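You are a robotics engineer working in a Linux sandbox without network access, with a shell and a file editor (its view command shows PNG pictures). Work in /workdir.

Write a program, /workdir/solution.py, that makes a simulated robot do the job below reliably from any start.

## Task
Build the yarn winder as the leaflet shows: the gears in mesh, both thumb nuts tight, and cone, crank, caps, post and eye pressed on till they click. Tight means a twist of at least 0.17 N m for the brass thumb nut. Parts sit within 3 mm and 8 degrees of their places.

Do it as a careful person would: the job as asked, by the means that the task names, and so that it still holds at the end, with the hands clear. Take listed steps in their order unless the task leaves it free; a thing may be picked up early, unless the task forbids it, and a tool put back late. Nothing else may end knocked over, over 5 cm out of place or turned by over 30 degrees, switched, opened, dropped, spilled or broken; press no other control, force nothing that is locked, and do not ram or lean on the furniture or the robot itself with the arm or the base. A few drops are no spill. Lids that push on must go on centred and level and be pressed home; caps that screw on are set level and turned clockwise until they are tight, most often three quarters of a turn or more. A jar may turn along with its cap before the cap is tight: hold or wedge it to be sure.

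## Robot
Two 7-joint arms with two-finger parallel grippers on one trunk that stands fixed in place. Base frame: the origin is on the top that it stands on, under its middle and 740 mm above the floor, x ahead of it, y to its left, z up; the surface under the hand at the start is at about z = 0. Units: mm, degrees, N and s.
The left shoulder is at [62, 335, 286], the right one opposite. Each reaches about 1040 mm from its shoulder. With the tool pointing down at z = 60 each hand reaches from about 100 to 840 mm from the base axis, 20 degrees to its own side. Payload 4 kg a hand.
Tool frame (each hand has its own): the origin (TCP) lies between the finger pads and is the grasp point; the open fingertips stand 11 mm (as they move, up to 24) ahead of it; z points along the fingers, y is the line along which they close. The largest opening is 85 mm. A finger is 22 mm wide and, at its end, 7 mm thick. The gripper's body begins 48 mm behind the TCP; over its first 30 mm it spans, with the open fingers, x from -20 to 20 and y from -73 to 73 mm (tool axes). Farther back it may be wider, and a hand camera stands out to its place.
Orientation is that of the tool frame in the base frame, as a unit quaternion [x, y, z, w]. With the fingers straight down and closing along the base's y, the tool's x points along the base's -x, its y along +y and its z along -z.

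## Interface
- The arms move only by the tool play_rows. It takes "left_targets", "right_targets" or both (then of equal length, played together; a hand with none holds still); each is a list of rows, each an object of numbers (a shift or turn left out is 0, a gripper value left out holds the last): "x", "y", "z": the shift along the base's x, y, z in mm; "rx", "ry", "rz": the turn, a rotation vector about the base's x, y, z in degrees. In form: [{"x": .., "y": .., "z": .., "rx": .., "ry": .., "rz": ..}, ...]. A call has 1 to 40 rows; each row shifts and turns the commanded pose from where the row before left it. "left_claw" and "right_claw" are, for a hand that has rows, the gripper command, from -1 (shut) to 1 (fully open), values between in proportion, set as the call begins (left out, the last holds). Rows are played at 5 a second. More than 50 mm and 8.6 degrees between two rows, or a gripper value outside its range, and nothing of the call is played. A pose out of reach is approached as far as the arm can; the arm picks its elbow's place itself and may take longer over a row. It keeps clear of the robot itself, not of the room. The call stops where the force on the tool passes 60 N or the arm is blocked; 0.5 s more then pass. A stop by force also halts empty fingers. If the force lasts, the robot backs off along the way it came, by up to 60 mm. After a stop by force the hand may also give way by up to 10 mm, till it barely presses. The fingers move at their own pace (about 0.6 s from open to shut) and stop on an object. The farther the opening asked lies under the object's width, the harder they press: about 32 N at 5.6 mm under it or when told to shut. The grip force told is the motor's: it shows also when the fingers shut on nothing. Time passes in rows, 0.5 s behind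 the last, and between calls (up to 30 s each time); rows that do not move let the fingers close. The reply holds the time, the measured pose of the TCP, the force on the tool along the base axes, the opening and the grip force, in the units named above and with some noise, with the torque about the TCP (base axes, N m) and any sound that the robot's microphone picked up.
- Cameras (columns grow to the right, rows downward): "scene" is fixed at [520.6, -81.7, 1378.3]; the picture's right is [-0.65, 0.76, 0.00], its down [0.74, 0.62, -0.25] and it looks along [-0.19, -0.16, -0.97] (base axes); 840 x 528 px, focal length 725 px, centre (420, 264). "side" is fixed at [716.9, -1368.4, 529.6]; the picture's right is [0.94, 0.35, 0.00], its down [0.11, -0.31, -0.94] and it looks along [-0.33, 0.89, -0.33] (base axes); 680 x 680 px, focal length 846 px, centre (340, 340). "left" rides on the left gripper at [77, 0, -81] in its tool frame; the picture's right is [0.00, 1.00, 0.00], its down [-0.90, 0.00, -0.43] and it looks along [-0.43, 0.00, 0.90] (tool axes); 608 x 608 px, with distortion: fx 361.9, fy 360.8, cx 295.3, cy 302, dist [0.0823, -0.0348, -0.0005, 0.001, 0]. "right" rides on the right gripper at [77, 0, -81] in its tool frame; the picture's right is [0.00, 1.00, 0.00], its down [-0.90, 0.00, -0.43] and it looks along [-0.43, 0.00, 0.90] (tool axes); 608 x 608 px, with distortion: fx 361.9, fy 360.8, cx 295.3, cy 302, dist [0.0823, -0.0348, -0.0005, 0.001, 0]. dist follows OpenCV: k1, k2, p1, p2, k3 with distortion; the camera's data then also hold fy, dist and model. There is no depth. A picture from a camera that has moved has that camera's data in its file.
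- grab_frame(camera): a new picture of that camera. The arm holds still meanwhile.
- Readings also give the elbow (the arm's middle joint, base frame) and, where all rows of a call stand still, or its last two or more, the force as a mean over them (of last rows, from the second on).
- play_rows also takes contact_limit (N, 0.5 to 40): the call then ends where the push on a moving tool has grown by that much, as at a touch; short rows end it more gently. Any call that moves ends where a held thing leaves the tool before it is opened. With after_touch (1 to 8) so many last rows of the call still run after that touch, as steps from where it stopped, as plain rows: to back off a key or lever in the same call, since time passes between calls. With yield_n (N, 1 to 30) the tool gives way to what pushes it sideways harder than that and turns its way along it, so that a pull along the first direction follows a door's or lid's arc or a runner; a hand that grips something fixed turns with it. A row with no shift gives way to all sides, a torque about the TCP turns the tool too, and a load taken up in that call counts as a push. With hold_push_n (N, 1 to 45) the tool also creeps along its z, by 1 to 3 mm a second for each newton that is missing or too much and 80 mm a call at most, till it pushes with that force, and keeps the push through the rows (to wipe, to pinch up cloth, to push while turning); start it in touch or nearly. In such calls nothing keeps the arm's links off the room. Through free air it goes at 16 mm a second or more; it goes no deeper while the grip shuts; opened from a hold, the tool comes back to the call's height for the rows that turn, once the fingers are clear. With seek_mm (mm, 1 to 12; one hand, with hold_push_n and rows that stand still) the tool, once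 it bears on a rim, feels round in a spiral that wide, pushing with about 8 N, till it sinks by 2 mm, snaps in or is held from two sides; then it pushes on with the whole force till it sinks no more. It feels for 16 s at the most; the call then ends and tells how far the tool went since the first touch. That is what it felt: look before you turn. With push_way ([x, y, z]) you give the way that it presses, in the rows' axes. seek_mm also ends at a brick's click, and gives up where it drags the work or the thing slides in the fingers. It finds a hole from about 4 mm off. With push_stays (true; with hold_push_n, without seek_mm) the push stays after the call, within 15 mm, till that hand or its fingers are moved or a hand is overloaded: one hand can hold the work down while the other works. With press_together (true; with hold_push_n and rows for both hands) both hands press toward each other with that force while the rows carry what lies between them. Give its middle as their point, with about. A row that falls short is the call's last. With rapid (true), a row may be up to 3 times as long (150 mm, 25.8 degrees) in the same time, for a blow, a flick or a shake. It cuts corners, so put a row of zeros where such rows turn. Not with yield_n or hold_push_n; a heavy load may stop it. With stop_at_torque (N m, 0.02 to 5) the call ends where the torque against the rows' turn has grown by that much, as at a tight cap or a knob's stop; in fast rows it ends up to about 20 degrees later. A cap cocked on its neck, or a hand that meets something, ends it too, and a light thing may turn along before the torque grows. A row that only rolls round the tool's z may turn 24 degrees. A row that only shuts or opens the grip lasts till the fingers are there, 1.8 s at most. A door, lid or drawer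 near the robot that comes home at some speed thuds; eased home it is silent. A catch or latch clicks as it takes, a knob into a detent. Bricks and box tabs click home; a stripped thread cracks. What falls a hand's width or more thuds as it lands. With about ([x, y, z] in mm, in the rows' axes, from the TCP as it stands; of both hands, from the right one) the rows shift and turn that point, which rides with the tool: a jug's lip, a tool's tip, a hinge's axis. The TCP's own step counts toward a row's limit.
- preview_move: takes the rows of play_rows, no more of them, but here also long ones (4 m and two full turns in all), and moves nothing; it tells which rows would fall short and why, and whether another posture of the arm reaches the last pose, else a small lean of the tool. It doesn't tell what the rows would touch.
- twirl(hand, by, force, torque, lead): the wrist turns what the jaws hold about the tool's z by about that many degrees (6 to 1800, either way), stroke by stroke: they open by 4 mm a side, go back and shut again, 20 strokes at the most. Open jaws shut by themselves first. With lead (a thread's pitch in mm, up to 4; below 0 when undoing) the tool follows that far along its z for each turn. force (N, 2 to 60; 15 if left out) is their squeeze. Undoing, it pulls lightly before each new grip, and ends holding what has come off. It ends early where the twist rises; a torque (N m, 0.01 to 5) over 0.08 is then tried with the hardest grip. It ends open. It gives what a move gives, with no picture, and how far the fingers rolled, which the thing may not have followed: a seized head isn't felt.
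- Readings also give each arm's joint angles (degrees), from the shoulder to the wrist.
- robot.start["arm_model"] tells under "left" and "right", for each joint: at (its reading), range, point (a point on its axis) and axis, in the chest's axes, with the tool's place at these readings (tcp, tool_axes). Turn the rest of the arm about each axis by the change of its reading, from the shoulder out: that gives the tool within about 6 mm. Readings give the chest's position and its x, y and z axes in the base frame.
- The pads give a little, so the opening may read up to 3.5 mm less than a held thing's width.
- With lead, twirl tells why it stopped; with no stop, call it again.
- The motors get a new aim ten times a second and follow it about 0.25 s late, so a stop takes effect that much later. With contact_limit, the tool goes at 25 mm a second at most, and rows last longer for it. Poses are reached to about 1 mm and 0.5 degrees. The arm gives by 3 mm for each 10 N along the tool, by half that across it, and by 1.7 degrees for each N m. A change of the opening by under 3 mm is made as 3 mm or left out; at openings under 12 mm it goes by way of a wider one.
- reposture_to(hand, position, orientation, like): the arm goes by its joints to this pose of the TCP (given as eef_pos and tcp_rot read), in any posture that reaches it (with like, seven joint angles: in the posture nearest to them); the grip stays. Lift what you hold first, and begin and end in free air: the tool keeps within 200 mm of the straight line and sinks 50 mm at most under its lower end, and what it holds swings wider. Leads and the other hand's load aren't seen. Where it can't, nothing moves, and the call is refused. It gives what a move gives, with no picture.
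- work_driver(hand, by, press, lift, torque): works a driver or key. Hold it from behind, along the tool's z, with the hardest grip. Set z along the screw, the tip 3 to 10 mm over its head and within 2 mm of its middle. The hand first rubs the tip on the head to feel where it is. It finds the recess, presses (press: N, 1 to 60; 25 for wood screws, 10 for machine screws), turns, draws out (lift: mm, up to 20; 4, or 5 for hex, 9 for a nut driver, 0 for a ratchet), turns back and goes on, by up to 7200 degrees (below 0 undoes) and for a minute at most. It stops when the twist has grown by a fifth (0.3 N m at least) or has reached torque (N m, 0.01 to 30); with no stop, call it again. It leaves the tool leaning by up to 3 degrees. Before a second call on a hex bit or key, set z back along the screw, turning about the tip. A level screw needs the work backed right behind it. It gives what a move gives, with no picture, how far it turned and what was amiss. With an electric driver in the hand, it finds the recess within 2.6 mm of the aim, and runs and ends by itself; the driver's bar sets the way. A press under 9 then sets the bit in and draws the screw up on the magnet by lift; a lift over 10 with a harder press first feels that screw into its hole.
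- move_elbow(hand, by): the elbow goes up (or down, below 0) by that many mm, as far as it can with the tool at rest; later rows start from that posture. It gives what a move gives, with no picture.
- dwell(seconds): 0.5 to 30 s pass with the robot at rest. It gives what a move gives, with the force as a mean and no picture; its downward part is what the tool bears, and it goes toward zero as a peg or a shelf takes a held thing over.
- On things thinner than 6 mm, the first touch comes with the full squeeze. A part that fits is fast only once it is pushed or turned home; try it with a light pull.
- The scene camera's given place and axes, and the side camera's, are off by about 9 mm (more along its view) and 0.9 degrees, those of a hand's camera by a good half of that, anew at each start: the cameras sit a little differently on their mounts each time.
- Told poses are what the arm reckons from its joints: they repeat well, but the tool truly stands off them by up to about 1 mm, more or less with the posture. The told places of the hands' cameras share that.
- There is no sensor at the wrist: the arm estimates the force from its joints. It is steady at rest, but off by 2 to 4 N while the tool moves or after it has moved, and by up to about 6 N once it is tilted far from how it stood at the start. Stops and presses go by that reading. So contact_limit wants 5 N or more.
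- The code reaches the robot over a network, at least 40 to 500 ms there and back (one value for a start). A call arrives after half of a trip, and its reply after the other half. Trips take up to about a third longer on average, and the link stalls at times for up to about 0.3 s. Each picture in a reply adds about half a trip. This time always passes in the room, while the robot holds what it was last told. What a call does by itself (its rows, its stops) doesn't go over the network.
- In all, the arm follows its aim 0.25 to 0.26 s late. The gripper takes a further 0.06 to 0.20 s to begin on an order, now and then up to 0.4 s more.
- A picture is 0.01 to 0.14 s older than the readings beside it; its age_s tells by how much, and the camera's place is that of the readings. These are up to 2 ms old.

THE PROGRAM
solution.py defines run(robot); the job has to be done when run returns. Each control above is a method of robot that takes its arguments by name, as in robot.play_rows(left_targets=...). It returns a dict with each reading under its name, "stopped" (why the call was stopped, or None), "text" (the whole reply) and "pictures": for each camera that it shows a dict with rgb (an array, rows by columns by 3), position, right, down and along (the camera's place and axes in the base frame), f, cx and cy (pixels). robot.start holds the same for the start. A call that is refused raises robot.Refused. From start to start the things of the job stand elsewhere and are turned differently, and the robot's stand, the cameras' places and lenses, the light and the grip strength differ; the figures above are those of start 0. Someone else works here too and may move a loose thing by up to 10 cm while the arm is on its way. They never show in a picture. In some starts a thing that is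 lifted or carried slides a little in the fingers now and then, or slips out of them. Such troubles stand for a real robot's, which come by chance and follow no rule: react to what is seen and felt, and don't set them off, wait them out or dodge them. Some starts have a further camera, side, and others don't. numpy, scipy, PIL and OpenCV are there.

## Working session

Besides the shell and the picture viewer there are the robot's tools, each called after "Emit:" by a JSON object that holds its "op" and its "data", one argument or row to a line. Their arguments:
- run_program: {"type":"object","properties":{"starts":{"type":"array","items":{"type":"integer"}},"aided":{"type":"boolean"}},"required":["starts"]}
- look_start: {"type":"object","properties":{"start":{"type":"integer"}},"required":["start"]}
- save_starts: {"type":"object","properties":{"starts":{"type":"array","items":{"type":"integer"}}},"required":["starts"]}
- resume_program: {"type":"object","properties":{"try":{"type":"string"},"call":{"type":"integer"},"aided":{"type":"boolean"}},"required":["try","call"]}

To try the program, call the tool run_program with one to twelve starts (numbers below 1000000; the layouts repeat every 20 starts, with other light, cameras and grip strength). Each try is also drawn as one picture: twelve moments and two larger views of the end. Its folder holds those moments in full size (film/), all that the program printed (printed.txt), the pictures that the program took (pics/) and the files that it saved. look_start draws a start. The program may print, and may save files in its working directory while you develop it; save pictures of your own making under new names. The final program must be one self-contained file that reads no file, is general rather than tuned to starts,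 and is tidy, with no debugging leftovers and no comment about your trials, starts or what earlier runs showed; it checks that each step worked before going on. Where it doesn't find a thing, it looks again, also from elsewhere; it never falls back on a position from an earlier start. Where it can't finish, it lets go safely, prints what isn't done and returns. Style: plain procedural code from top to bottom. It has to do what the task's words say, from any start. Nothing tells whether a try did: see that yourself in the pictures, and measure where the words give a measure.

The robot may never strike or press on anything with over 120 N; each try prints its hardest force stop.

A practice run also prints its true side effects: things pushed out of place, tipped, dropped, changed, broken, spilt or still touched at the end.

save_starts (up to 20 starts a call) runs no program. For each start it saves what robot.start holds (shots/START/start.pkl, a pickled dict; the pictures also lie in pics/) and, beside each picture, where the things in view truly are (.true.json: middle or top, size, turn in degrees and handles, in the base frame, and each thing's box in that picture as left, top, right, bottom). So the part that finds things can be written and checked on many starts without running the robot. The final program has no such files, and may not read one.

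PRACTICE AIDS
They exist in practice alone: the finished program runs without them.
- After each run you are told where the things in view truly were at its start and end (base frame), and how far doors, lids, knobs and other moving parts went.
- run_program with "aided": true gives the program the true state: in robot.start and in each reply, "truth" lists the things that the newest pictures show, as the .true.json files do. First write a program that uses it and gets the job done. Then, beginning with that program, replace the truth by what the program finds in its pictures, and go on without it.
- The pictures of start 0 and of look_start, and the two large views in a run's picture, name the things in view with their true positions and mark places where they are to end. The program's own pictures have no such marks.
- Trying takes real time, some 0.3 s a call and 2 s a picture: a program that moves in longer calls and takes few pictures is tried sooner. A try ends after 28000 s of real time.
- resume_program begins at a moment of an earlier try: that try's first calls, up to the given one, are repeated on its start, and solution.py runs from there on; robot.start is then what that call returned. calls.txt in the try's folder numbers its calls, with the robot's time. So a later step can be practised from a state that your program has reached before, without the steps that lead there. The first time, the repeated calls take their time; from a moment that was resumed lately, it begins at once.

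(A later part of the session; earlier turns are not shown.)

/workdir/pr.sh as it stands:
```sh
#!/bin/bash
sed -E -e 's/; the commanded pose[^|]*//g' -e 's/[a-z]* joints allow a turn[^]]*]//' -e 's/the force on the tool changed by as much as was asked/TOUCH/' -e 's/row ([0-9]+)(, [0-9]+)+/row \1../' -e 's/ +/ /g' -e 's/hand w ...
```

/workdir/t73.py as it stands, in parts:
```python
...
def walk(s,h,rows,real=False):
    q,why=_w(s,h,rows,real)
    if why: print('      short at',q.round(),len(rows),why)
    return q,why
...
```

```bash
cd /workdir; sed -n 1,330p /tmp/final.py
```

```text
"""Builds the yarn winder of the leaflet with two arms and their hand cameras.

Lengths are in mm and angles in degrees. A pose is a 4 x 4 matrix in the robot's frame.
The frame of a part has its origin in the middle of its underside and z up, as it is built in.
The frame of the winder's base has x from the post to the crank and y toward the leaflet.
"""
import functools
import itertools
from types import SimpleNamespace as Record

import cv2
import numpy as np
from numpy.linalg import inv, norm
from scipy.ndimage import gaussian_filter
from scipy.spatial.distance import cdist
from scipy.spatial.transform import Rotation

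HANDS = ("left", "right")
world = Record()


class Setback(Exception):
    """Something did not go as planned; the step is looked at anew."""


class DeadEnd(Exception):
    """The job can't be finished."""


# ---------------------------------------------------------------- geometry

def pose(shift=(0, 0, 0), turn=(0, 0, 0)):
    T = np.eye(4)
    T[:3, :3] = cv2.Rodrigues(np.radians(np.array(turn, float)))[0]
    T[:3, 3] = shift
    return T


def spin(angle):
    return pose(turn=(0, 0, angle))


def raised(T, height):
    return pose((0, 0, height)) @ T


def backed(T, distance):
    return T @ pose((0, 0, -distance))


def apply(T, points):
    return np.asarray(points, float) @ T[:3, :3].T + T[:3, 3]


def unit(v):
    return v / np.maximum(norm(v, axis=-1, keepdims=True), 1e-9)


def wrap(angle, period=360):
    return (angle + period / 2) % period - period / 2


def heading(v):
    return np.degrees(np.arctan2(v[1], v[0]))


def lean(T):
    return np.degrees(np.arccos(np.clip(T[2, 2], -1, 1)))


def step_between(A, B):
    """The shift and the turn from pose A to pose B, along the robot's axes."""
    turn = Rotation.from_matrix(B[:3, :3] @ A[:3, :3].T).as_rotvec(degrees=True)
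    return np.r_[B[:3, 3] - A[:3, 3], turn]


def stepped(T, step):
    return pose(T[:3, 3] + step[:3], step[3:]) @ pose(-T[:3, 3]) @ T


def line(A, B, shift=20.0, turn=6.0):
    """Evenly spaced poses after A, up to B."""
    step = step_between(A, B)
    count = int(max(norm(step[:3]) / shift, norm(step[3:]) / turn)) + 1
    return [stepped(A, step * (i + 1) / count) for i in range(count)]


def pointing(point, yaw, tilt=0):
    """A tool pose with the fingers down. At a tilt below zero the camera is on the upper side."""
    return pose(point) @ spin(yaw) @ pose(turn=(0, 180 - tilt, 0))


# ---------------------------------------------------------------- shapes of the parts

def rectangle(a, b, corner=0.0):
    if not corner:
        return np.array([[a, -b], [a, b], [-a, b], [-a, -b]], float)
    half = np.array([[a, corner - b], [a, b - corner], [a - corner, b], [corner - a, b]], float)
    return np.vstack([half, -half])


def loft(*levels, x=0.0, y=0.0):
    """A convex solid from (outline, height) levels; a single level is a mark on a face."""
    return np.array([np.c_[outline, np.full(len(outline), z)] for outline, z in levels]) + (x, y, 0)


def lathe(*levels, x=0.0, sides=24):
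    angle = np.arange(sides) * 2 * np.pi / sides
    circle = np.c_[np.cos(angle), np.sin(angle)] * (1 + 2.5 / sides ** 2)
    return loft(*[(circle * radius, z) for radius, z in levels], x=x)


def rod(radius, low, high, chamfer=0.0, x=0.0):
    if not chamfer:
        return lathe((radius, low), (radius, high), x=x, sides=32)
    return lathe((radius, low), (radius, high - 1.5 * chamfer), (radius - chamfer, high), x=x)


def prism(outline, low, high):
    return loft((outline, low), (outline, high))


def peg(half, low, high, chamfer, x=0.0, y=0.0):
    side, top = rectangle(half, half), rectangle(half - chamfer, half - chamfer)
    return loft((side, low), (side, high - 2 * chamfer), (top, high), x=x, y=y)


def toothed(count, root, tip, low, high, phase=0):
    middle = root + 0.55 * (tip - root)
    tooth = np.array([[root - 1, -1.6], [middle, -1.4], [tip, -0.6], [tip, 0.6], [middle, 1.4], [root - 1, 1.6]])
    teeth = [apply(spin(phase + 360 * i / count), prism(tooth, low, high)) for i in range(count)]
    return [rod(root, low, high)] + teeth


def hole(radius, z, x=0.0):
    return lathe((radius, z), x=x)


def underside(mark):
    return mark[:, ::-1]


def skin(solid, spacing):
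    """Points all over the sides and the top of a solid."""
    solid = np.concatenate([solid, 0 * solid[-1:] + solid[-1].mean(axis=0)])
    rings = np.vstack([np.linspace(a, b, int(norm(b - a, axis=1).max() / spacing) + 2)
                       for a, b in zip(solid, solid[1:])])
    after = np.roll(rings, -1, axis=1)
    return np.linspace(rings, after, int(norm(after - rings, axis=2).max() / spacing) + 2).reshape(-1, 3)


def make_shape(solids, marks=()):
    """Points along all edges with the faces beside them, and the planes that bound each solid."""
    edges, planes = [], []
    for index, piece in enumerate([*solids, *marks]):
        after = np.roll(piece, -1, axis=1)
        centre = piece[-1].mean(axis=0)
        top = np.broadcast_to(unit(np.cross(piece[-1] - centre, after[-1] - centre).sum(axis=0)), piece[:1].shape)
        if len(piece) == 1:
            edges += [(a, b, top[0, 0], top[0, 0], True, -1) for a, b in zip(piece[0], after[0])]
            continue
        side = unit(np.cross(after[:-1] - piece[:-1], piece[1:] - piece[:-1]))
        faces = np.concatenate([-top, side, top])
        rims, ribs = (piece, after, faces[:-1], faces[1:]), (piece[:-1], piece[1:], np.roll(side, 1, axis=1), side)
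        for group, blunt in ((rims, 0.82), (ribs, 0.6)):
            edges += [(a, b, m, n, m @ n < blunt, index) for a, b, m, n in zip(*[g.reshape(-1, 3) for g in group])]
        normals = np.vstack([side.reshape(-1, 3), -top[0, 0], top[0, 0]])
        anchors = np.vstack([piece[:-1].reshape(-1, 3), piece[0, 0], piece[-1, 0]])
        planes.append(np.c_[normals, -np.sum(normals * anchors, axis=1)])
    a, b, face1, face2, sharp, owner = map(np.array, zip(*edges))
    counts = np.maximum(np.round(norm(b - a, axis=1) / 1.5), 1).astype(int)
    edge = np.repeat(np.arange(len(a)), counts)
    points = a[edge] + (b - a)[edge] * np.concatenate([(np.arange(n) + 0.5) / n for n in counts])[:, None]
    corners = np.vstack([solid.reshape(-1, 3) for solid in solids])
    middle = (corners.min(axis=0) + corners.max(axis=0)) / 2
    radius = norm(corners - middle, axis=1).max()
    spacing = np.clip(radius / 12, 4, 10)
    cloud = np.vstack([corners, points] + [skin(solid, spacing) for solid in solids])
    cloud = cloud[np.unique(np.round(cloud / spacing), axis=0, return_index=True)[1]]
    volumes = [np.ptp(solid, axis=(0, 1)).prod() for solid in solids]
    hulls = [skin(solid, 15) if radius > 150 else solid.reshape(-1, 3) for solid in solids]
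    return Record(hulls=hulls, corners=corners, points=points, along=unit(b - a)[edge], face1=face1[edge],
                  face2=face2[edge], sharp=sharp[edge], owner=owner[edge], planes=np.vstack(planes),
                  first_plane=np.cumsum([0] + [len(p) for p in planes[:-1]]), cloud=cloud, middle=middle, radius=radius,
                  centroid=np.average([solid.mean(axis=(0, 1)) for solid in solids], axis=0, weights=volumes))


AXLES = (-31, 8, 50)
STUDS = (-62, 92)
POST_PEG = (-94, 22)
CRANK_PIN = 34
CRANK_OUTLINE = np.array([[42.9, -3.8], [42.9, 3.8], [39, 8.2], [-5.4, 14], [-12.9, 8.1], [-12.9, -8.1],
                          [-5.4, -14], [39, -8.2]])
EYE_RING = pose((0, 0, 22.2), (0, 90, 0))
SHEET = pose((0, 2.1, 3.7), (-29.5, 0, 0))
PANEL = loft((rectangle(40.45, 43.95), 0))
PANELS = [apply(SHEET @ pose((80.9 * (column - 2), 0, 51.7 + 87.9 * row), (90, 0, 0)), PANEL)
          for column in range(5) for row in range(3) if (column + row) % 2 == 0]
PINS = [rod(3.9, 14, 44, 0.7, x) for x in AXLES] + [rod(2.85, 14, 66, 0.5, x) for x in STUDS]
SHAPES = {
    "base": make_shape([prism(rectangle(110, 40, 9), 2.4, 14), peg(4.9, 14, 28.5, 0.7, *POST_PEG), *PINS]),
    "pins": make_shape(PINS),
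    "bush": make_shape([rod(9.8, 0, 2.4), rod(6.3, 2.4, 26.8)], [hole(4.1, 26.8), underside(hole(4.3, 0))]),
    "pinion": make_shape(toothed(10, 11.8, 17.4, 0, 9.7, 18) + [rod(10, 9.7, 54.2), peg(5.85, 54.2, 65, 1.25)],
                         [underside(hole(6.8, 0))]),
    "double gear": make_shape(toothed(16, 20.75, 26.35, 0, 9.8) + toothed(10, 11.7, 17.4, 9.8, 20.9, 18)
                              + [rod(9.9, 20.9, 37, 1.3)], [underside(hole(6.8, 0))]),
    "drive gear": make_shape(toothed(18, 23.8, 29.3, 11.4, 21) + [rod(10, 0, 54.2), peg(5.85, 54.2, 65, 1.25)],
                             [underside(hole(6.8, 0))]),
    "spacer": make_shape([rod(7.9, 0, 32)], [hole(3.3, 32), underside(hole(3.3, 0))]),
    "bridge": make_shape([prism(rectangle(90, 16, 6), 0, 8)],
                         [hole(3.65, 8, x - 15) for x in STUDS] + [hole(10.6, 8, x - 15) for x in AXLES]),
    "nut": make_shape([rod(7, 0, 4), rod(12.5, 4, 14)], [hole(2.95, 14), underside(hole(2.95, 0))]),
    "platter": make_shape([rod(27.9, 0, 10.6), rod(11.9, 10.6, 26.8, 1.35)]),
    "cone": make_shape([lathe((21, 0), (14, 69.7), sides=32), rod(4.9, 69.7, 77.7, 1)], [underside(hole(12.2, 0))]),
    "green cap": make_shape([lathe((13.9, 0), (13.9, 7), (13.1, 12.1), (7, 14), sides=32)], [underside(hole(5.2, 0))]),
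    "crank": make_shape([prism(CRANK_OUTLINE, 0, 13), rod(3.86, 13, 44.9, 1, CRANK_PIN)],
                        [loft((rectangle(6.35, 6.35), 13)), underside(loft((rectangle(6.35, 6.35), 0)))]),
    "grip": make_shape([rod(9.9, 0, 24)], [hole(4.25, 24), underside(hole(4.25, 0))]),
    "end cap": make_shape([lathe((8, 0), (8, 9.7), (5.1, 12.8))], [underside(hole(4.1, 0))]),
    "post": make_shape([prism(rectangle(10, 10, 2.6), 0, 19.6), prism(rectangle(6.9, 6.9, 2.1), 19.6, 91.7),
                        peg(3.7, 91.7, 101, 0.8)], [underside(loft((rectangle(5.2, 5.2), 0)))]),
    "eye": make_shape([prism(rectangle(7.9, 7.9, 1.9), 0, 14), apply(EYE_RING, lathe((9.4, -2.25), (9.4, 2.25)))],
                      [apply(EYE_RING, hole(4.9, 2.25)), apply(EYE_RING, underside(hole(4.9, -2.25))),
                       underside(loft((rectangle(4, 4), 0)))]),
    "leaflet": make_shape([apply(SHEET, prism(rectangle(211.5, 1.5) + (0, 1.5), 0, 300)),
                           prism(rectangle(211.5, 94) + (0, 101), 0, 2),
                           loft((rectangle(125, 60) + (0, 90), 2), (rectangle(125, 2) + (0, 108), 175))], PANELS),
    "rest": make_shape([prism(rectangle(5, 25) + (x, 0), 0, 12) for x in (-54, 54)] + [prism(rectangle(50, 5), 0, 3)]),
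    "pole": make_shape([rod(50, 0, 45), rod(36, 45, 88), prism(rectangle(100, 28) - (20, 0), 88, 110),
                        rod(18, 110, 900) - np.array([0, 240])[:, None, None] * (1, 0, 0)]),
    "foot": make_shape([rod(53, 0, 200), lathe((53, 200), (72, 240), (72, 345))]),
}


# ---------------------------------------------------------------- measuring in pictures

def make_view(name, picture):
    axes = np.stack([picture["right"], picture["down"], picture["along"]], axis=1)
    told = pose(picture["position"], Rotation.from_matrix(axes).as_rotvec(degrees=True))
    smooth = cv2.GaussianBlur(picture["rgb"].astype(np.float32) / 255, (0, 0), 0.6)
    lens = np.array([[picture["f"], 0, picture["cx"]], [0, picture.get("fy", picture["f"]), picture["cy"]], [0, 0, 1]])
    view = Record(name=name, told=told, lens=lens, dist=np.array(picture.get("dist", np.zeros(5)), float),
                  rgb=picture["rgb"], lab=cv2.cvtColor(smooth, cv2.COLOR_RGB2Lab), size=np.array(smooth.shape[1::-1]),
                  clear=np.ones(smooth.shape[:2], np.uint8))
    if name in HANDS:
        view.tool, view.opening = tool(name), opening(name)
        mask_fingers(view)
    return view


def photograph(name):
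    reply = world.robot.grab_frame(camera=name)
    listen(reply)
    view = make_view(name, reply["pictures"][name])
    return view


def camera(view, mount=None):
    """The camera's pose, corrected for the way it sits on its mount."""
    mount = world.mounts.get(view.name, np.zeros(6)) if mount is None else mount
    return view.told @ pose(mount[:3], mount[3:])


def project(view, points, mount=None):
    local = apply(inv(camera(view, mount)), points)
    flat = local[..., :2] / np.maximum(local[..., 2:], 5)
    k1, k2, p1, p2, k3 = view.dist
    r = np.minimum(np.sum(flat ** 2, axis=-1, keepdims=True), 2)
    gain = 1 + r * (k1 + r * (k2 + r * k3)) + 2 * np.clip(flat, -1.5, 1.5) @ [[p2], [p1]]
    return (flat * gain + r * (p2, p1)) * np.diag(view.lens)[:2] + view.lens[:2, 2]


def on_level(view, pixels, height):
    """Where the rays through these pixels meet a level plane."""
    C = camera(view)
    flat = cv2.undistortPoints(np.array(pixels, float).reshape(-1, 1, 2), view.lens, view.dist)[:, 0]
    rays = np.c_[flat, np.ones(len(flat))] @ C[:3, :3].T
    return C[:3, 3] + rays * (height - C[2, 3]) / np.minimum(rays[:, 2:], -0.02)


def paint(view, image, solids, value, corner=0):
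    """Draws convex clouds of points into an image that begins at a corner pixel of the view."""
    points, C = np.vstack(solids), camera(view)
    pixels = np.round((project(view, points) - corner) * 8).astype(np.int32)
    ahead, ends = (points - C[:3, 3]) @ C[:3, 2] > 5, np.cumsum([len(solid) for solid in solids])[:-1]
    for outline, kept in zip(np.split(pixels, ends), np.split(ahead, ends)):
        if kept.sum() > 2:
            cv2.fillConvexPoly(image, cv2.convexHull(outline[kept]), value, shift=3)
    return image


def mask_fingers(view):
    signs = np.array(list(itertools.product((-1, 1), repeat=3)))
    boxes = finger_boxes(view.opening) + [box((-22, 22), (-80, 80), (-90, -55))]
    solids = [apply(view.tool, each[:3] + signs * each[3:6]) for each in boxes]
    view.clear = cv2.erode(paint(view, np.ones_like(view.clear), solids, 0), np.ones((5, 5)))


def sample(image, pixels):
    grid = np.float32(pixels).reshape(len(pixels), -1, 2)
    values = cv2.remap(image, grid, None, cv2.INTER_LINEAR, borderMode=cv2.BORDER_REPLICATE)
    return values.reshape(np.shape(pixels)[:-1] + image.shape[2:])


def in_sight(view, pixels, border=6):
    inside = np.all((pixels > border) & (pixels < view.size - border), axis=-1)
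    index = np.clip(np.round(pixels).astype(int), 0, view.size - 1)
    return inside & (view.clear[index[..., 1], index[..., 0]] > 0)


def hidden(shape, eye, points, owner=None):
    """Which points lie behind a solid of the shape, seen from the eye (all in the shape's frame)."""
    rays = unit(points - eye)
    offset = shape.middle - eye
    near = np.flatnonzero(norm(np.cross(rays, offset), axis=1) < shape.radius)
    result = np.zeros(len(points), bool)
    if len(near):
        at_point = points[near] @ shape.planes[:, :3].T + shape.planes[:, 3] + 0.15
        change = shape.planes[:, :3] @ eye + shape.planes[:, 3] + 0.15 - at_point
        crossing = -at_point / np.where(np.abs(change) < 1e-9, 1e-9, change)
        enters = np.maximum.reduceat(np.where(change < 0, crossing, 0), shape.first_plane, axis=1)
        leaves = np.minimum.reduceat(np.where(change < 0, 1, crossing), shape.first_plane, axis=1)
        hit = np.maximum(enters, 0) < np.minimum(leaves, 1)
        if owner is not None:
            hit &= owner[near, None] != np.arange(hit.shape[1])
        result[near] = hit.any(axis=1)
    return result
```

```bash
cd /workdir; W=200 ./pr.sh 034_start215 | grep -iE "snap"; sed -n '/^# -.*build/,$p' /tmp/final.py | tail -420
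```

```text
[1210s c417 p70] SOUND heard: snap
[1210s c417 p70] push 20 {} F [-3.2, -0.72, 15.57] M [-0.23, 0.06, 0.1] w 32.4 g 37.5 heard: snap
[1253s c430 p74] SOUND heard: snap
[1253s c430 p74] push 20 {} F [-0.86, 0.08, 17.01] M [-0.22, 0.08, 0.05] w 27.6 g 37.5 heard: snap
[1374s c475 p81] SOUND heard: snap
[1374s c475 p81] push 26 {} F [-2.02, 0.29, 21.24] M [-0.07, 0.3, -0.01] w 0.0 g 27.3 heard: snap
[1545s c530 p93] SOUND the right tool went since the first touch: [-1.1, -2.7, -7.6] | heard: snap | stopped in row 4 (right hand): it sank and bears again, or is held from two sides
[1585s c544 p97] SOUND heard: snap
[1585s c544 p97] push 20 {} F [-1.3, -1.65, 16.02] M [-0.08, 0.21, -0.1] w 14.0 g 37.4 heard: snap
[1661s c575 p104] SOUND heard: snap
[1661s c575 p104] push 20 {} F [-1.84, 0.08, 15.84] M [-0.13, 0.21, -0.04] w 18.9 g 38.0 heard: snap
# ---------------------------------------------------------------- building

def make_step(name, kind, on, place, entry, fit="loose", alike=15, turns=(), sweep=0):
    """A step of the leaflet.

    entry: the height over its seat where the part meets what takes it. alike: the turn after which it looks the same.
    turns: the turns to try where it stops short. sweep: how far the hand has to turn with it.
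    """
    rest = {"loose": 2, "socket": 2, "thread": 8, "click": 4}[fit]
    return Record(name=name, kind=kind, on=on, place=pose(place), entry=entry, fit=fit, alike=alike, turns=turns,
                  sweep=sweep, rest=rest)


MESH, SQUARE = (6, -6, 12, -12, 18), (5, -5)
STEPS = [
    make_step("first bush", "bush", "base", (AXLES[0], 0, 14), 30),
    make_step("second bush", "bush", "base", (AXLES[1], 0, 14), 30),
    make_step("third bush", "bush", "base", (AXLES[2], 0, 14), 30),
    make_step("pinion", "pinion", "base", (AXLES[0], 0, 16.9), 27, alike=180),
    make_step("double gear", "double gear", "base", (AXLES[1], 0, 16.9), 27, alike=180, turns=MESH),
    make_step("drive gear", "drive gear", "base", (AXLES[2], 0, 16.9), 27, alike=180, turns=MESH),
    make_step("first spacer", "spacer", "base", (STUDS[0], 0, 14), 52),
    make_step("second spacer", "spacer", "base", (STUDS[1], 0, 14), 52),
    make_step("bridge", "bridge", "base", (15, 0, 46), 36, alike=360, turns=(1, -1, 0)),
    make_step("first nut", "nut", "base", (STUDS[0], 0, 54), 12, "thread", sweep=72),
    make_step("second nut", "nut", "base", (STUDS[1], 0, 54), 12, "thread", sweep=72),
    make_step("platter", "platter", "pinion", (0, 0, 55), 10, "socket", turns=range(-10, -101, -10), sweep=100),
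    make_step("cone", "cone", "platter", (0, 0, 11), 16, "click"),
    make_step("green cap", "green cap", "cone", (0, 0, 70), 8, "click"),
    make_step("crank", "crank", "drive gear", (0, 0, 55), 10, "click", 360, (10, -10, 20, -20, 32, -32, 45)),
    make_step("grip", "grip", "crank", (CRANK_PIN, 0, 13), 32),
    make_step("end cap", "end cap", "crank", (CRANK_PIN, 0, 37.5), 7.5, "click"),
    make_step("post", "post", "base", (*POST_PEG, 14), 14.5, "click", 90, SQUARE),
    make_step("eye", "eye", "post", (0, 0, 91.7), 9.3, "click", 180, SQUARE),
]
TURNING = ("pinion", "double gear", "drive gear", "crank", "grip", "end cap")


def step_for(kind):
    return next(step for step in STEPS if step.kind == kind)


def move_built(name, motion):
    """Moves a built part on the map, with all that sits on it."""
    world.built[name].T = motion @ world.built[name].T
    for step in STEPS:
        if step.on == name and step.name in world.built:
            move_built(step.name, motion)


def fit_winder(view, start, reaches=(8, 5, 3, 2, 1.5)):
    """Fits the parts that don't turn, from a start pose of the base. Returns the pose and the score."""
    things = [thing for thing in world.built.values() if thing.kind not in TURNING]
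    moved = [Record(kind=thing.kind, T=start @ inv(world.base.T) @ thing.T) for thing in things]
    motion, score = fit_edges(moved, [view], (3, 3, 0, 0, 0, 1.5), reaches, others=all_but(*things))
    return motion @ start, score


def look_at_winder(view):
    """Follows the winder, which stands loose, by the edges of what is built so far."""
    T, score = fit_winder(view, world.base.T)
    if score < 0.62:
        starts = [world.base.T @ pose((x, y, 0)) for x, y in itertools.product((-6, 0, 6), repeat=2)]
        T, score = max([fit_winder(view, start) for start in starts], key=lambda fit: fit[1])
    if score < 0.25:
        world.winder_lost = True
        raise Setback("the winder is not where it was")
    move_built("base", T @ inv(world.base.T))


def find_winder():
    """Finds the winder again after it has been moved."""
    views = []
    for _ in range(5):
        view = look_down(world.base.T[:3, 3], 250, lambda view: novelty(view, views))
        if view:
            views.append(view)
            rough = spot_base(view)[1]
            starts = [rough @ pose((x, y, 0)) for x in range(-24, 25, 8) for y in (-6, 0, 6)]
            T, score = max([fit_winder(view, start) for start in starts], key=lambda fit: fit[1])
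            if score > 0.4:
                move_built("base", T @ inv(world.base.T))
                world.winder_lost = False
                return
    raise Setback("the winder was not found again")


def look_at_support(step, view):
    """Measures the part that takes the next one, which has some play and may have turned."""
    if step.on in ("base", "pinion"):
        return
    thing = world.built[step.on]
    turns = {"drive gear": range(-8, 9, 4), "crank": range(-30, 31, 5)}.get(step.on, [0])
    spread = (0.15, 0.15, 0, 0, 0, 8 * (len(turns) > 1))
    fits = [fit_thing(thing, [view], spread, thing.T @ spin(turn)) for turn in turns]
    T, score = max(fits, key=lambda fit: fit[1] - 0.001 * abs(step_between(thing.T, fit[0])[5]))
    if score > 0.25 and norm(T[:3, 3] - thing.T[:3, 3]) < 2.5:
        move_built(step.on, T @ inv(thing.T))


def height_over(part, seat):
    return part.T[2, 3] - seat[2, 3]


def line_up(part, step):
    """Brings a held part just over its seat, by a picture of both. Returns the seat."""
    hand = part.hand
    cost, turn = best_seat(hand, step, inv(part.in_hand), part.width, obstacles(part))
    if cost == np.inf:
        raise Setback(f"the {part.kind} can't be put in as it is held")
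    for _ in range(3):
        goal = seat_of(step) @ spin(turn) @ inv(part.in_hand)
        reach(hand, raised(goal, step.entry + 14), work=goal)
        view = photograph(hand)
        look_at_held_part(part, view)
        look_at_winder(view)
        look_at_support(step, view)
        seat = seat_of(step) @ spin(turn)
        if norm(step_between(goal, seat @ inv(part.in_hand))) < 7:
            break
    go_straight(hand, raised(seat, step.entry + 3) @ inv(part.in_hand))
    return seat


def push(hand, force, steps=still(4), **options):
    play(hand, steps, hold_push_n=force, push_way=[0, 0, -1], **options)


def work_down(part, step, seat):
    """Lowers a part, feeling and turning where it stops short. Tells whether it got in."""
    hand = part.hand
    go_straight(hand, raised(seat, -2) @ inv(part.in_hand), pace=4, contact_limit=7)
    stuck_at = height_over(part, seat) if step.fit == "socket" and height_over(part, seat) > step.entry - 2 else np.inf
    for turn in (*step.turns, None):
        if step.rest < height_over(part, seat) < stuck_at - 1.2:
            before = height_over(part, seat)
            push(hand, 8, seek_mm=3)
            stuck_at = height_over(part, seat)
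            if stuck_at < before - 2:
                seat = pose((part.T[:3, 3] - seat[:3, 3]) * (1, 1, 0)) @ seat
        if height_over(part, seat) <= min(step.rest + 3, step.entry - 3) or turn is None:
            break
        goal = raised(seat @ spin(turn), height_over(part, seat)) @ inv(part.in_hand)
        poses = [tool(hand)] + line(tool(hand), goal, 10, 5.5)
        push(hand, 4, [step_between(a, b) for a, b in zip(poses, poses[1:])])
    return height_over(part, seat) <= min(step.rest + 3, step.entry - 3)


def lift_off(part, step, seat):
    go_straight(part.hand, raised(tool(part.hand), step.entry + 10 - height_over(part, seat)), pace=8)


def put_on(part, step):
    """Gets a held part onto what takes it. Returns its seat, turned as the part is."""
    for _ in range(4):
        seat = line_up(part, step)
        if work_down(part, step, seat) or has_clicked(step):
            return seat @ spin(heading((inv(seat) @ part.T)[:3, 0]))
        lift_off(part, step, seat)
    raise Setback(f"the {step.name} would not go on")


def has_clicked(step):
    return step.fit == "click" and world.click_heard


def press_till_click(part, hand):
    """Presses on the top of a part with the shut fingers, harder and harder."""
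    above, corners = tool(hand), SHAPES[part.kind].corners
    top = apply(part.T, (0, 0, corners[norm(corners[:, :2], axis=1) < 20, 2].max()))
    goal = pose(top - above[:3, 3]) @ raised(above, fingertip(0))
    set_jaws(hand, 0)
    go_straight(hand, raised(goal, 6))
    go_straight(hand, raised(goal, -6), pace=4, contact_limit=7)
    for force in (26, 35, 44):
        if not world.click_heard:
            push(hand, force)
    go_straight(hand, above)
    set_jaws(hand, part.width + 8)


def screw_down(part, step, seat, hand):
    """Turns a nut clockwise, stroke by stroke, till it takes the twist asked for. Tells whether it did."""
    home, stops = raised(seat, 1) @ inv(part.in_hand), []
    if not part.hand:
        go_straight(hand, home, contact_limit=10)
    part.hand = None
    for stroke in range(50):
        twist = 0.3 if stroke < 38 else 0.22
        stopped = play(hand, still(1) + [np.r_[0, 0, 0, 0, 0, -step.sweep / 4]] * 4, 0, stop_at_torque=twist)
        stops.append("torque" in (stopped or ""))
        if opening(hand) < 0.6 * part.width:
            return False
        if sum(stops[-6:]) >= (5 if stroke < 28 else 4):
            return True
        back = step_between(tool(hand), home)
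        play(hand, still(1) + [back * (1, 1, 1, 1, 1, 0)] + [back * (0, 0, 0, 0, 0, 0.25)] * 4, part.width + 8)
    return False


def height_as_seen(part, step, seat, hand):
    """Lets go, draws the hand back and measures how far over its seat the part sits."""
    part.hand, part.T, world.built[step.name] = None, seat, part
    set_jaws(hand, part.width + 8)
    top = apply(raised(seat, step.entry), SHAPES[part.kind].corners)[:, 2].max()
    away = norm(step_between(tool(hand), seat @ part.grasp.G)[:3])
    go_straight(hand, raised(tool(hand), max(top + 30 - tool(hand)[2, 3], 45 - away, 0)))
    view = photograph(hand)
    look_at_winder(view)
    if step.on == "crank":
        look_at_support(step, view)
    seat = part.T
    spread = (0, 0, 2, 0, 0, 0 if is_round(part.kind, seat) else 8)
    fits = [fit_thing(part, [view], spread, raised(seat, height)) for height in np.arange(0, step.entry + 3, 3)]
    T, score = max(fits, key=lambda fit: fit[1] - 0.002 * abs(fit[0][2, 3] - seat[2, 3]))
    if score < 0.15 and not has_clicked(step):
        lose(world.built.pop(step.name))
        raise Setback(f"the {step.name} is not on its seat")
    part.T = raised(T, seat[2, 3] - T[2, 3])
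    return T[2, 3] - seat[2, 3]


def grip_again(part, step, hand, height):
    """Takes hold of a part that sits too high. Returns its seat."""
    seat = world.built.pop(step.name).T
    part.T = raised(seat, height)
    grip(part, hand, part.grasp)
    return seat


def put_in(step):
    """Builds a part in, and checks that it sits home."""
    part = fetch(step)
    hand, world.click_heard = part.hand, False
    for _ in range(3):
        seat = put_on(part, step)
        if step.fit == "click" and not world.click_heard:
            push(hand, 20)
        height = height_as_seen(part, step, seat, hand)
        if step.fit == "click" and not world.click_heard and height < step.entry - 2:
            press_till_click(part, hand)
            height = height_as_seen(part, step, part.T, hand)
        if has_clicked(step) or step.fit != "click" and height < 4:
            part.T = part.T @ spin(-step.alike * round(heading((inv(seat_of(step)) @ part.T)[:3, 0]) / step.alike))
            return
        lift_off(part, step, grip_again(part, step, hand, height))
    raise Setback(f"the {step.name} does not sit as it should")


def reach_over_nut(part, step):
    """Brings an open hand over a nut that is on its stud already. Returns the hand and the seat."""
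    part.grasp = grasp = grasps(part.kind, HOLDS[part.kind], np.eye(4), [0])[0]
    part.width, part.in_hand = grasp.hold.width, inv(grasp.G)
    (_, turn), hand = min((best_seat(hand, step, grasp.G, part.width, obstacles(part)), hand) for hand in HANDS)
    goal = seat_of(step) @ spin(turn) @ grasp.G
    reach(hand, raised(goal, 45), part.width + 8, goal)
    look_at_winder(photograph(hand))
    return hand, seat_of(step) @ spin(turn)


def screw_in(step):
    """Screws a nut down tight and checks that it sits home. A nut that is on the stud is never lifted."""
    on_stud = [part for part in loose_parts(step.kind)
               if lean(part.T) < 20 and norm((part.T - seat_of(step))[:3, 3] * (1, 1, 0.5)) < 9]
    part = on_stud[0] if on_stud else fetch(step)
    hand, seat = reach_over_nut(part, step) if on_stud else (part.hand, put_on(part, step))
    if not on_stud and height_over(part, seat) < 2:
        lift_off(part, step, seat)
        put_aside(part)
        lose(part)
        raise Setback(f"the {step.name} did not come to rest on its thread")
    tight = screw_down(part, step, seat, hand)
    if abs(height_as_seen(part, step, seat, hand)) > 2.8 or not tight:
        raise Setback(f"the {step.name} is not tight on the bridge")


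def tidy_up(step):
    """After a setback: frees the hands, and finds again whatever has gone astray."""
    for hand in HANDS:
        if held_by(hand):
            put_aside(held_by(hand))
    if world.winder_lost:
        find_winder()
    world.built.pop(step.name, None)
    if world.last_seen is not None or not loose_parts(step.kind):
        find_again()
    if not loose_parts(step.kind):
        world.things = all_but(*loose_parts())
        survey()
    if not loose_parts(step.kind):
        raise DeadEnd(f"the {step.kind} was not found")
    if not missing_kinds():
        remember_scene()


def build(step):
    world.barred = []
    for world.setbacks in range(16):
        try:
            tidy_up(step)
            return screw_in(step) if step.fit == "thread" else put_in(step)
        except Setback as setback:
            print(f"{step.name}: {setback}")
            if step.name in world.built and has_clicked(step):
                return
    raise DeadEnd(f"the {step.name} could not be built in")


def clear_hands():
    """Sets down what a hand still holds, and draws both hands up and back."""
    for hand in HANDS:
        try:
            if held_by(hand):
                put_aside(held_by(hand))
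            follow_route(hand, over(hand, tool(hand), 300, 2), 85)
        except (Setback, DeadEnd) as reason:
            print(reason)
            if held_by(hand):
                let_go(held_by(hand))


def run(robot):
    steps = list(STEPS)
    try:
        survey(set_up(robot))
        while steps:
            build(steps[0])
            del steps[0]
        print("The yarn winder is built.")
    except (Setback, DeadEnd) as reason:
        print(f"Stopped: {reason}. Not done:", ", ".join(step.name for step in steps))
    clear_hands()
```

```bash
cd /workdir; python3 - <<'E'
import ast
src=open('/tmp/final.py').read()
t=ast.parse(src)
for f in ast.walk(t):
    for fld in ('body','orelse'):
        b=getattr(f,fld,None)
        if isinstance(b,list):
            for a,c in zip(b,b[1:]):
                if isinstance(a,ast.Assign) and isinstance(c,ast.Return) and isinstance(c.value,ast.Name) and isinstance(a.targets[0],ast.Name) and a.targets[0].id==c.value.id:
                    print(a.lineno, src.splitlines()[a.lineno-1])
    if isinstance(f,ast.FunctionDef):
        st={n.id for n in ast.walk(f) if isinstance(n,ast.Name) and isinstance(n.ctx,ast.Store)}|{a.arg for a in f.args.args}
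        ld={n.id for n in ast.walk(f) if isinstance(n,ast.Name) and isinstance(n.ctx,ast.Load)}
        if st-ld-{'_'}: print('unused in',f.name,st-ld-{'_'})
E
grep -nE "Refused|except|print\(" /tmp/final.py; grep -n "#" /tmp/final.py; grep -n -B3 -A6 'def photograph' src/c_vision.py; sed -n '/^def listen/,/^def go_straight/p' /tmp/final.py | head -150
```

```text
255     view = make_view(name, reply["pictures"][name])
925:    except world.robot.Refused:
2455:        except Setback as setback:
2456:            print(f"{step.name}: {setback}")
2469:        except (Setback, DeadEnd) as reason:
2470:            print(reason)
2482:        print("The yarn winder is built.")
2483:    except (Setback, DeadEnd) as reason:
2484:        print(f"Stopped: {reason}. Not done:", ", ".join(step.name for step in steps))
30:# ---------------------------------------------------------------- geometry
93:# ---------------------------------------------------------------- shapes of the parts
236:# ---------------------------------------------------------------- measuring in pictures
429:# ---------------------------------------------------------------- the arms and their room
642:# ---------------------------------------------------------------- moving
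983:# ---------------------------------------------------------------- finding the base and the room
1129:# ---------------------------------------------------------------- finding the parts
1467:# ---------------------------------------------------------------- finding a part again, however it lies
1710:# ---------------------------------------------------------------- choosing hands and grasps
2011:# ---------------------------------------------------------------- taking and setting down
2154:# ---------------------------------------------------------------- building
14-    return view
15-
16-
17:def photograph(name):
18-    reply = world.robot.grab_frame(camera=name)
19-    listen(reply)
20-    view = make_view(name, reply["pictures"][name])
21-    note_shot(view, reply)  #D
22-    return view
23-
def listen(reply):
    world.click_heard |= any(sound in reply["text"].partition("heard:")[2] for sound in ("snap", "click"))


def command(control, **arguments):
    """Calls a control of the robot and keeps its readings. Returns why it stopped early, or None."""
    world.now = getattr(world.robot, control)(**arguments)
    listen(world.now)
    for thing in world.things:
        if thing.hand:
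            thing.T = tool(thing.hand) @ thing.in_hand
            if opening(thing.hand) < 0.6 * thing.width:
                lose(thing)
                raise Setback(f"the {thing.kind} slipped out of the fingers")
    return world.now["stopped"]


def lose(part):
    """Takes a part off the map and notes where to begin the search for it."""
    world.things, world.last_seen = all_but(part), part.T[:3, 3]


def held_by(hand):
    return next((thing for thing in world.things if thing.hand == hand), None)


def as_rows(steps):
    return [dict(zip(("x", "y", "z", "rx", "ry", "rz"), map(float, step))) for step in steps]


def play(hand, steps, width=None, **options):
    """Plays steps of the tool, with the jaws told to go to a width. Returns why it stopped early, or None."""
    if width is not None:
        options[hand + "_claw"] = float(np.clip(width / 42.5 - 1, -1, 1))
    for i in range(0, len(steps), 40):
        stopped = command("play_rows", **{hand + "_targets": as_rows(steps[i:i + 40])}, **options)
        if stopped:
            return stopped
    return None


def still(count):
    return [np.zeros(6)] * count


def steps_along(start, poses, pace):
    """The fewest allowed steps through a dense list of poses."""
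    steps, reached, previous = [], start, start
    for T in poses:
        step = step_between(reached, T)
        if norm(step[:3]) > pace or norm(step[3:]) > 8.3:
            steps.append(step_between(reached, previous))
            reached = previous
        previous = T
    return steps + [step_between(reached, previous)]


def go_straight(hand, goal, width=None, pace=30, **options):
```

```bash
cd /workdir; sed -n 660,982p /tmp/final.py
```

```text
            if opening(thing.hand) < 0.6 * thing.width:
                lose(thing)
                raise Setback(f"the {thing.kind} slipped out of the fingers")
    return world.now["stopped"]


def lose(part):
    """Takes a part off the map and notes where to begin the search for it."""
    world.things, world.last_seen = all_but(part), part.T[:3, 3]


def held_by(hand):
    return next((thing for thing in world.things if thing.hand == hand), None)


def as_rows(steps):
    return [dict(zip(("x", "y", "z", "rx", "ry", "rz"), map(float, step))) for step in steps]


def play(hand, steps, width=None, **options):
    """Plays steps of the tool, with the jaws told to go to a width. Returns why it stopped early, or None."""
    if width is not None:
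        options[hand + "_claw"] = float(np.clip(width / 42.5 - 1, -1, 1))
    for i in range(0, len(steps), 40):
        stopped = command("play_rows", **{hand + "_targets": as_rows(steps[i:i + 40])}, **options)
        if stopped:
            return stopped
    return None


def still(count):
    return [np.zeros(6)] * count


def steps_along(start, poses, pace):
    """The fewest allowed steps through a dense list of poses."""
    steps, reached, previous = [], start, start
    for T in poses:
        step = step_between(reached, T)
        if norm(step[:3]) > pace or norm(step[3:]) > 8.3:
            steps.append(step_between(reached, previous))
            reached = previous
        previous = T
    return steps + [step_between(reached, previous)]


def go_straight(hand, goal, width=None, pace=30, **options):
    start = tool(hand)
    poses = [start] + line(start, goal, pace, 8)
    return play(hand, [step_between(a, b) for a, b in zip(poses, poses[1:])], width, **options)


def set_jaws(hand, width):
    play(hand, still(1), width)


def room_at(hand, T, cloud, width):
    """How much room the hand and its load have at pose T."""
    boxes, load = hand_boxes(width), held_by(hand)
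    room = min(clearance(boxes, T, cloud), above_table(boxes, T) + 3)
    if load:
        boxes, at = part_boxes(load.kind), T @ load.in_hand
        room = min(room, clearance(boxes, at, cloud), above_table(boxes, at) + 3)
    return room


def joint_path(hand, q1, q2):
    count = int(np.abs(q2 - q1).sum() / 2) + 2
    Q = np.linspace(q1, q2, count)
    return Q, list(forward(world.arms[hand], Q)[2])


def over(hand, T, height, style):
    """A pose at a height over T. From style 1 on the fingers point down; the later styles draw the hand in."""
    outward = (T[:3, 3] - world.arms[hand].shoulder) * (1, 1, 0)
    least, most = ((0, 2000), (0, 2000), (320, 520), (320, 330), (200, 210))[style]
    shift = unit(outward) * (np.clip(norm(outward), least, most) - norm(outward))
    turn = unit(np.cross(T[:3, 2], (0, 0, -1))) * (180 - lean(T)) * (style > 0)
    return stepped(T, np.r_[shift[:2], max(height - T[2, 3], 0), turn])


def posture_from(hand, q, T, bounded=False):
    """The posture that grows out of q on a short way to pose T, or None where a joint's end prevents that."""
    arm, Q = world.arms[hand], q[None]
    for between in line(forward(arm, Q)[2][0], T, 120, 30):
        Q, exact = converge(arm, Q, between, bounded)
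    return Q[0] if exact[0] and joint_room(arm, Q).min() > -4 and abs(Q[0, 6] - q[6]) < 180 else None


def is_free(hand, poses, cloud, width):
    """Whether a path keeps its distance from all things; near its ends it may be as close as they are."""
    ends = [(T, room_at(hand, T, cloud, width)) for T in (poses[0], poses[-1])]
    for T in poses[2::2]:
        needed = min([18] + [room - 2 + 0.1 * norm(T[:2, 3] - end[:2, 3]) for end, room in ends])
        if room_at(hand, T, cloud, width) < needed:
            return False
    return True


def headroom(T, width):
    """How close the hand comes to what stands tall on its way straight up from pose T."""
    return min(clearance(hand_boxes(width), raised(T, height), world.tall) for height in (60, 120, 190, 260))


def in_the_open(hand, T, cloud, width):
    """Pose T, or where something overhangs it, a pose beside it from which the way up is free."""
    def is_open(T):
        return headroom(T, width) >= 24 and is_free(hand, [T] + line(T, raised(T, 150), 8), cloud, width)

    if not is_open(T):
        for distance, way in itertools.product((30, 70, 130, 200), range(0, 360, 45)):
            aside = pose(apply(spin(way), (distance, 0, distance / 4))) @ T
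            if (room_at(hand, aside, cloud, width) >= 12 and is_open(aside) and len(postures(hand, aside))
                    and is_free(hand, [T] + line(T, aside, 10), cloud, width)):
                return aside
    return T


def arms_apart(hand, q):
    return cdist(links(hand, q)[2:], links(other_hand(hand), joints(other_hand(hand)))).min()


def kept_low(hand, poses, cloud, width):
    """The same way with a load, but no higher than is needed to pass over things."""
    poses = poses[:-1:2] + poses[-1:]
    heights = np.array([T[2, 3] for T in poses])
    needed, least = heights.copy(), heights[[0, -1]].min()
    for i in range(1, len(poses) - 1):
        while needed[i] > least and room_at(hand, raised(poses[i], needed[i] - 10 - heights[i]), cloud, width) > 25:
            needed[i] -= 10
    way = np.cumsum([0] + [norm(step_between(a, b) * (1, 1, 0, 1, 1, 1)) for a, b in zip(poses, poses[1:])])
    needed = np.clip(np.max(needed - 1.5 * np.abs(way[:, None] - way), axis=1), least, heights)
    poses = [raised(T, change) for T, change in zip(poses, needed - heights)]
    return [T for a, b in zip(poses, poses[1:]) for T in line(a, b, 10, 2)]


def routes(hand, goal, cloud, width):
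    """Yields ways to the goal as lists of legs: out, up, across with the joints turning evenly, down and in."""
    start, arm, tried = tool(hand), world.arms[hand], []
    step = step_between(start, goal)
    if norm(step[:3]) < 200 and norm(step[3:]) < 50:
        yield [line(start, goal, 10, 2)]
    outside = [in_the_open(hand, T, cloud, width) for T in (start, goal)]
    low, high = sorted(min(T[2, 3], 400) for T in outside)
    heights = [z for z in HEIGHTS if z > low and abs(z - high) > 15]
    heights = [high] + sorted(heights, key=lambda z: (z < high, abs(z - high)))
    options = itertools.product(STYLES, heights)
    if held_by(hand):
        options = sorted(options, key=lambda option: max(option[1], 200))
    for styles, height in options:
        ends = np.array([over(hand, T, height, style) for T, style in zip(outside, styles)])
        if any(np.abs(ends - earlier).max() < 0.05 for earlier in tried):
            continue
        tried.append(ends)
        up, down = line(outside[0], ends[0], 10, 2), line(ends[1], outside[1], 10, 2)
        if not is_free(hand, [start] + up[::2] + down[::-2] + [goal], cloud, width):
            continue
        first, last = posture_from(hand, joints(hand), ends[0], True), postures(hand, ends[1])
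        if first is None or not len(last):
            continue
        for q in last[np.argsort(strain(arm, last) + 0.3 * np.abs(last - first).sum(axis=1))][:2]:
            Q, across = joint_path(hand, first, q)
            final = posture_from(hand, q, goal)
            if final is None:
                continue
            gap = min(130, arms_apart(hand, joints(hand)) - 10, arms_apart(hand, final) - 10)
            room = min(0, link_room(hand, joints(hand)) - 5)
            if all(link_room(hand, between) > room and arms_apart(hand, between) > gap for between in Q[::10]):
                across = [raised(T, max(height - T[2, 3], 0)) for T in across[1:-1]] + [ends[1]]
                out, back_in = line(start, outside[0], 10, 2), line(outside[1], goal, 10, 2)
                if held_by(hand):
                    yield [out, kept_low(hand, out[-1:] + up + across + down, cloud, width), back_in]
                yield [out, up, across, down, back_in]


def is_in_reach(hand, steps):
    """Asks the robot whether it can follow the steps."""
    poses = list(itertools.accumulate(steps, stepped, initial=tool(hand)))
    poses = [poses[i] for i in np.unique(np.linspace(0, len(steps), 41).round().astype(int))]
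    rows = as_rows([step_between(a, b) for a, b in zip(poses, poses[1:])])
    text = world.robot.preview_move(**{hand + "_targets": rows})["text"]
    return "short" not in text


def is_at(hand, goal):
    step = step_between(tool(hand), goal)
    return norm(step[:3]) < 5 and norm(step[3:]) < 3


def swivel(hand, q):
    """By what angle the elbow has swung away from its highest place."""
    shoulder, elbow, wrist = links(hand, q)[[0, 5, 11]]
    hinge, level = (unit(np.cross(wrist - shoulder, way)) for way in (elbow - shoulder, (0, 0, 1)))
    return np.degrees(np.arccos(np.clip(hinge @ level, -1, 1)))


def allowed_swivel(hand, q):
    return 30 if link_room(hand, q) > 70 else 10


def raise_elbow(hand):
    if swivel(hand, joints(hand)) > 0.7 * allowed_swivel(hand, joints(hand)):
        command("move_elbow", hand=hand, by=200)


def safe_steps(hand, steps, least_room):
    """How many steps can be played before the elbow has sunk to one side or comes too near something.

    The arm follows steps with the least motion of its joints.
    """
    Q, T, at_first = joints(hand)[None], tool(hand), swivel(hand, joints(hand))
    for count, step in enumerate(steps):
        T = stepped(T, step)
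        Q = converge(world.arms[hand], Q, T, True)[0]
        allowed = allowed_swivel(hand, Q[0])
        strays = 2 <= count < len(steps) - 2 and swivel(hand, Q[0]) > max(allowed, at_first + allowed / 2)
        if strays or link_room(hand, Q[0]) < least_room:
            return count
    return len(steps)


def play_route(hand, steps, width):
    """Plays a way through the air, with halts to bring the elbow up again."""
    least_room = min(link_room(hand, joints(hand)) - 5, -8)
    while steps:
        count = safe_steps(hand, steps, least_room)
        if not count or play(hand, steps[:count], width):
            return
        steps = steps[count:]
        if steps:
            raise_elbow(hand)


def follow_route(hand, goal, width):
    raise_elbow(hand)
    cloud, widest, tries = obstacles(), max(opening(hand), width or 0), 0
    for legs in routes(hand, goal, cloud, widest):
        if not is_free(hand, [tool(hand)] + [T for leg in legs for T in leg], cloud, widest):
            continue
        steps, start = [], tool(hand)
        for leg in legs:
            if norm(step_between(start, leg[-1])) > 0.01 or len(leg) > 1:
                steps += steps_along(start, leg, 28 if held_by(hand) else 45) + still(1)
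            start = leg[-1]
        if not steps:
            return True
        if is_in_reach(hand, steps):
            world.vain_plans = 0
            play_route(hand, steps, width)
            return is_at(hand, goal)
        tries += 1
        if tries == 8:
            break
    world.vain_plans += 1
    if world.vain_plans > 150:
        world.vain_plans = 0
        raise DeadEnd("the arms find no way")
    return False


def reposture(hand, T, q):
    """Has the robot take the arm to pose T by its joints. Tells whether it did."""
    try:
        return not command("reposture_to", hand=hand, position=T[:3, 3].tolist(), like=q.tolist(),
                           orientation=Rotation.from_matrix(T[:3, :3]).as_quat().tolist())
    except world.robot.Refused:
        return False


def is_wound_up(hand, T):
    """Whether the shoulder has turned the long way round to pose T, and leaves little room to carry a part away."""
    turned = joints(hand)[0]
    return min(abs(turned), abs(turned - easiest_posture(hand, T)[0])) > 100


def change_posture(hand):
    """Takes the arm back into its easiest posture, high up and well off the wall."""
    foot, high = world.arms[hand].shoulder * (1, 1, 0), over(hand, tool(hand), 380, 1)
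    azimuths = sorted(range(-84, 85, 14), key=lambda azimuth: abs(azimuth - heading(high[:3, 3] - foot)))
    homes = [pose(foot) @ spin(azimuth) @ pointing((420, 0, 380), 180) for azimuth in azimuths]
    homes = [(home, easiest_posture(hand, home)) for home in homes if off_wall(home[:3, 3]) >= 320]
    for home, q in [(home, q) for home, q in homes if q is not None and arms_apart(hand, q) >= 200][:5]:
        lifted = raised(tool(hand), 380 - tool(hand)[2, 3])
        starts = [home, pose(home[:3, 3] - high[:3, 3]) @ high] + [lifted] * int(off_wall(lifted[:3, 3]) >= 320)
        if any(follow_route(hand, T, None) for T in starts):
            if np.abs(joints(hand) - q).max() < 20 or reposture(hand, home, q):
                return True
    return False


def travel(hand, goal, width=None):
    """Takes the tool to a pose in free air. Tells whether it got there."""
    q = easiest_posture(hand, goal)
    if q is None:
        return False
    world.last_hand = hand
    make_way(other_hand(hand), np.vstack([links(hand, between) for between in np.linspace(joints(hand), q, 5)]))
    if follow_route(hand, goal, width):
        room, best_room = joint_room(world.arms[hand], np.array([joints(hand), q])).min(axis=1)
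        if room > min(best_room - 8, 6):
            return True
    return change_posture(hand) and follow_route(hand, goal, width) or is_at(hand, goal)


def make_way(hand, points):
    """Parks an idle arm if it is near the points that the other arm is about to pass."""
    def distance(q):
        return cdist(links(hand, q)[2:], points).min()

    now = distance(joints(hand))
    if now > 250:
        return
    shoulder, cloud, choices = world.arms[hand].shoulder, obstacles(), []
    for azimuth, (radius, height, tilt) in itertools.product(range(-80, 121, 20), PARKING):
        T = pose(shoulder * (1, 1, 0)) @ spin(azimuth * np.sign(shoulder[1])) @ pointing((radius, 0, height), 180, tilt)
        q = easiest_posture(hand, T)
        if q is not None and distance(q) > now + 20 and room_at(hand, T, cloud, 85) >= 25:
            choices.append((min(distance(q), 330) + 0.1 * (radius - abs(azimuth - 80)), T))
    for _, T in sorted(choices, key=lambda choice: -choice[0])[:8]:
        if follow_route(hand, T, None):
            return
```

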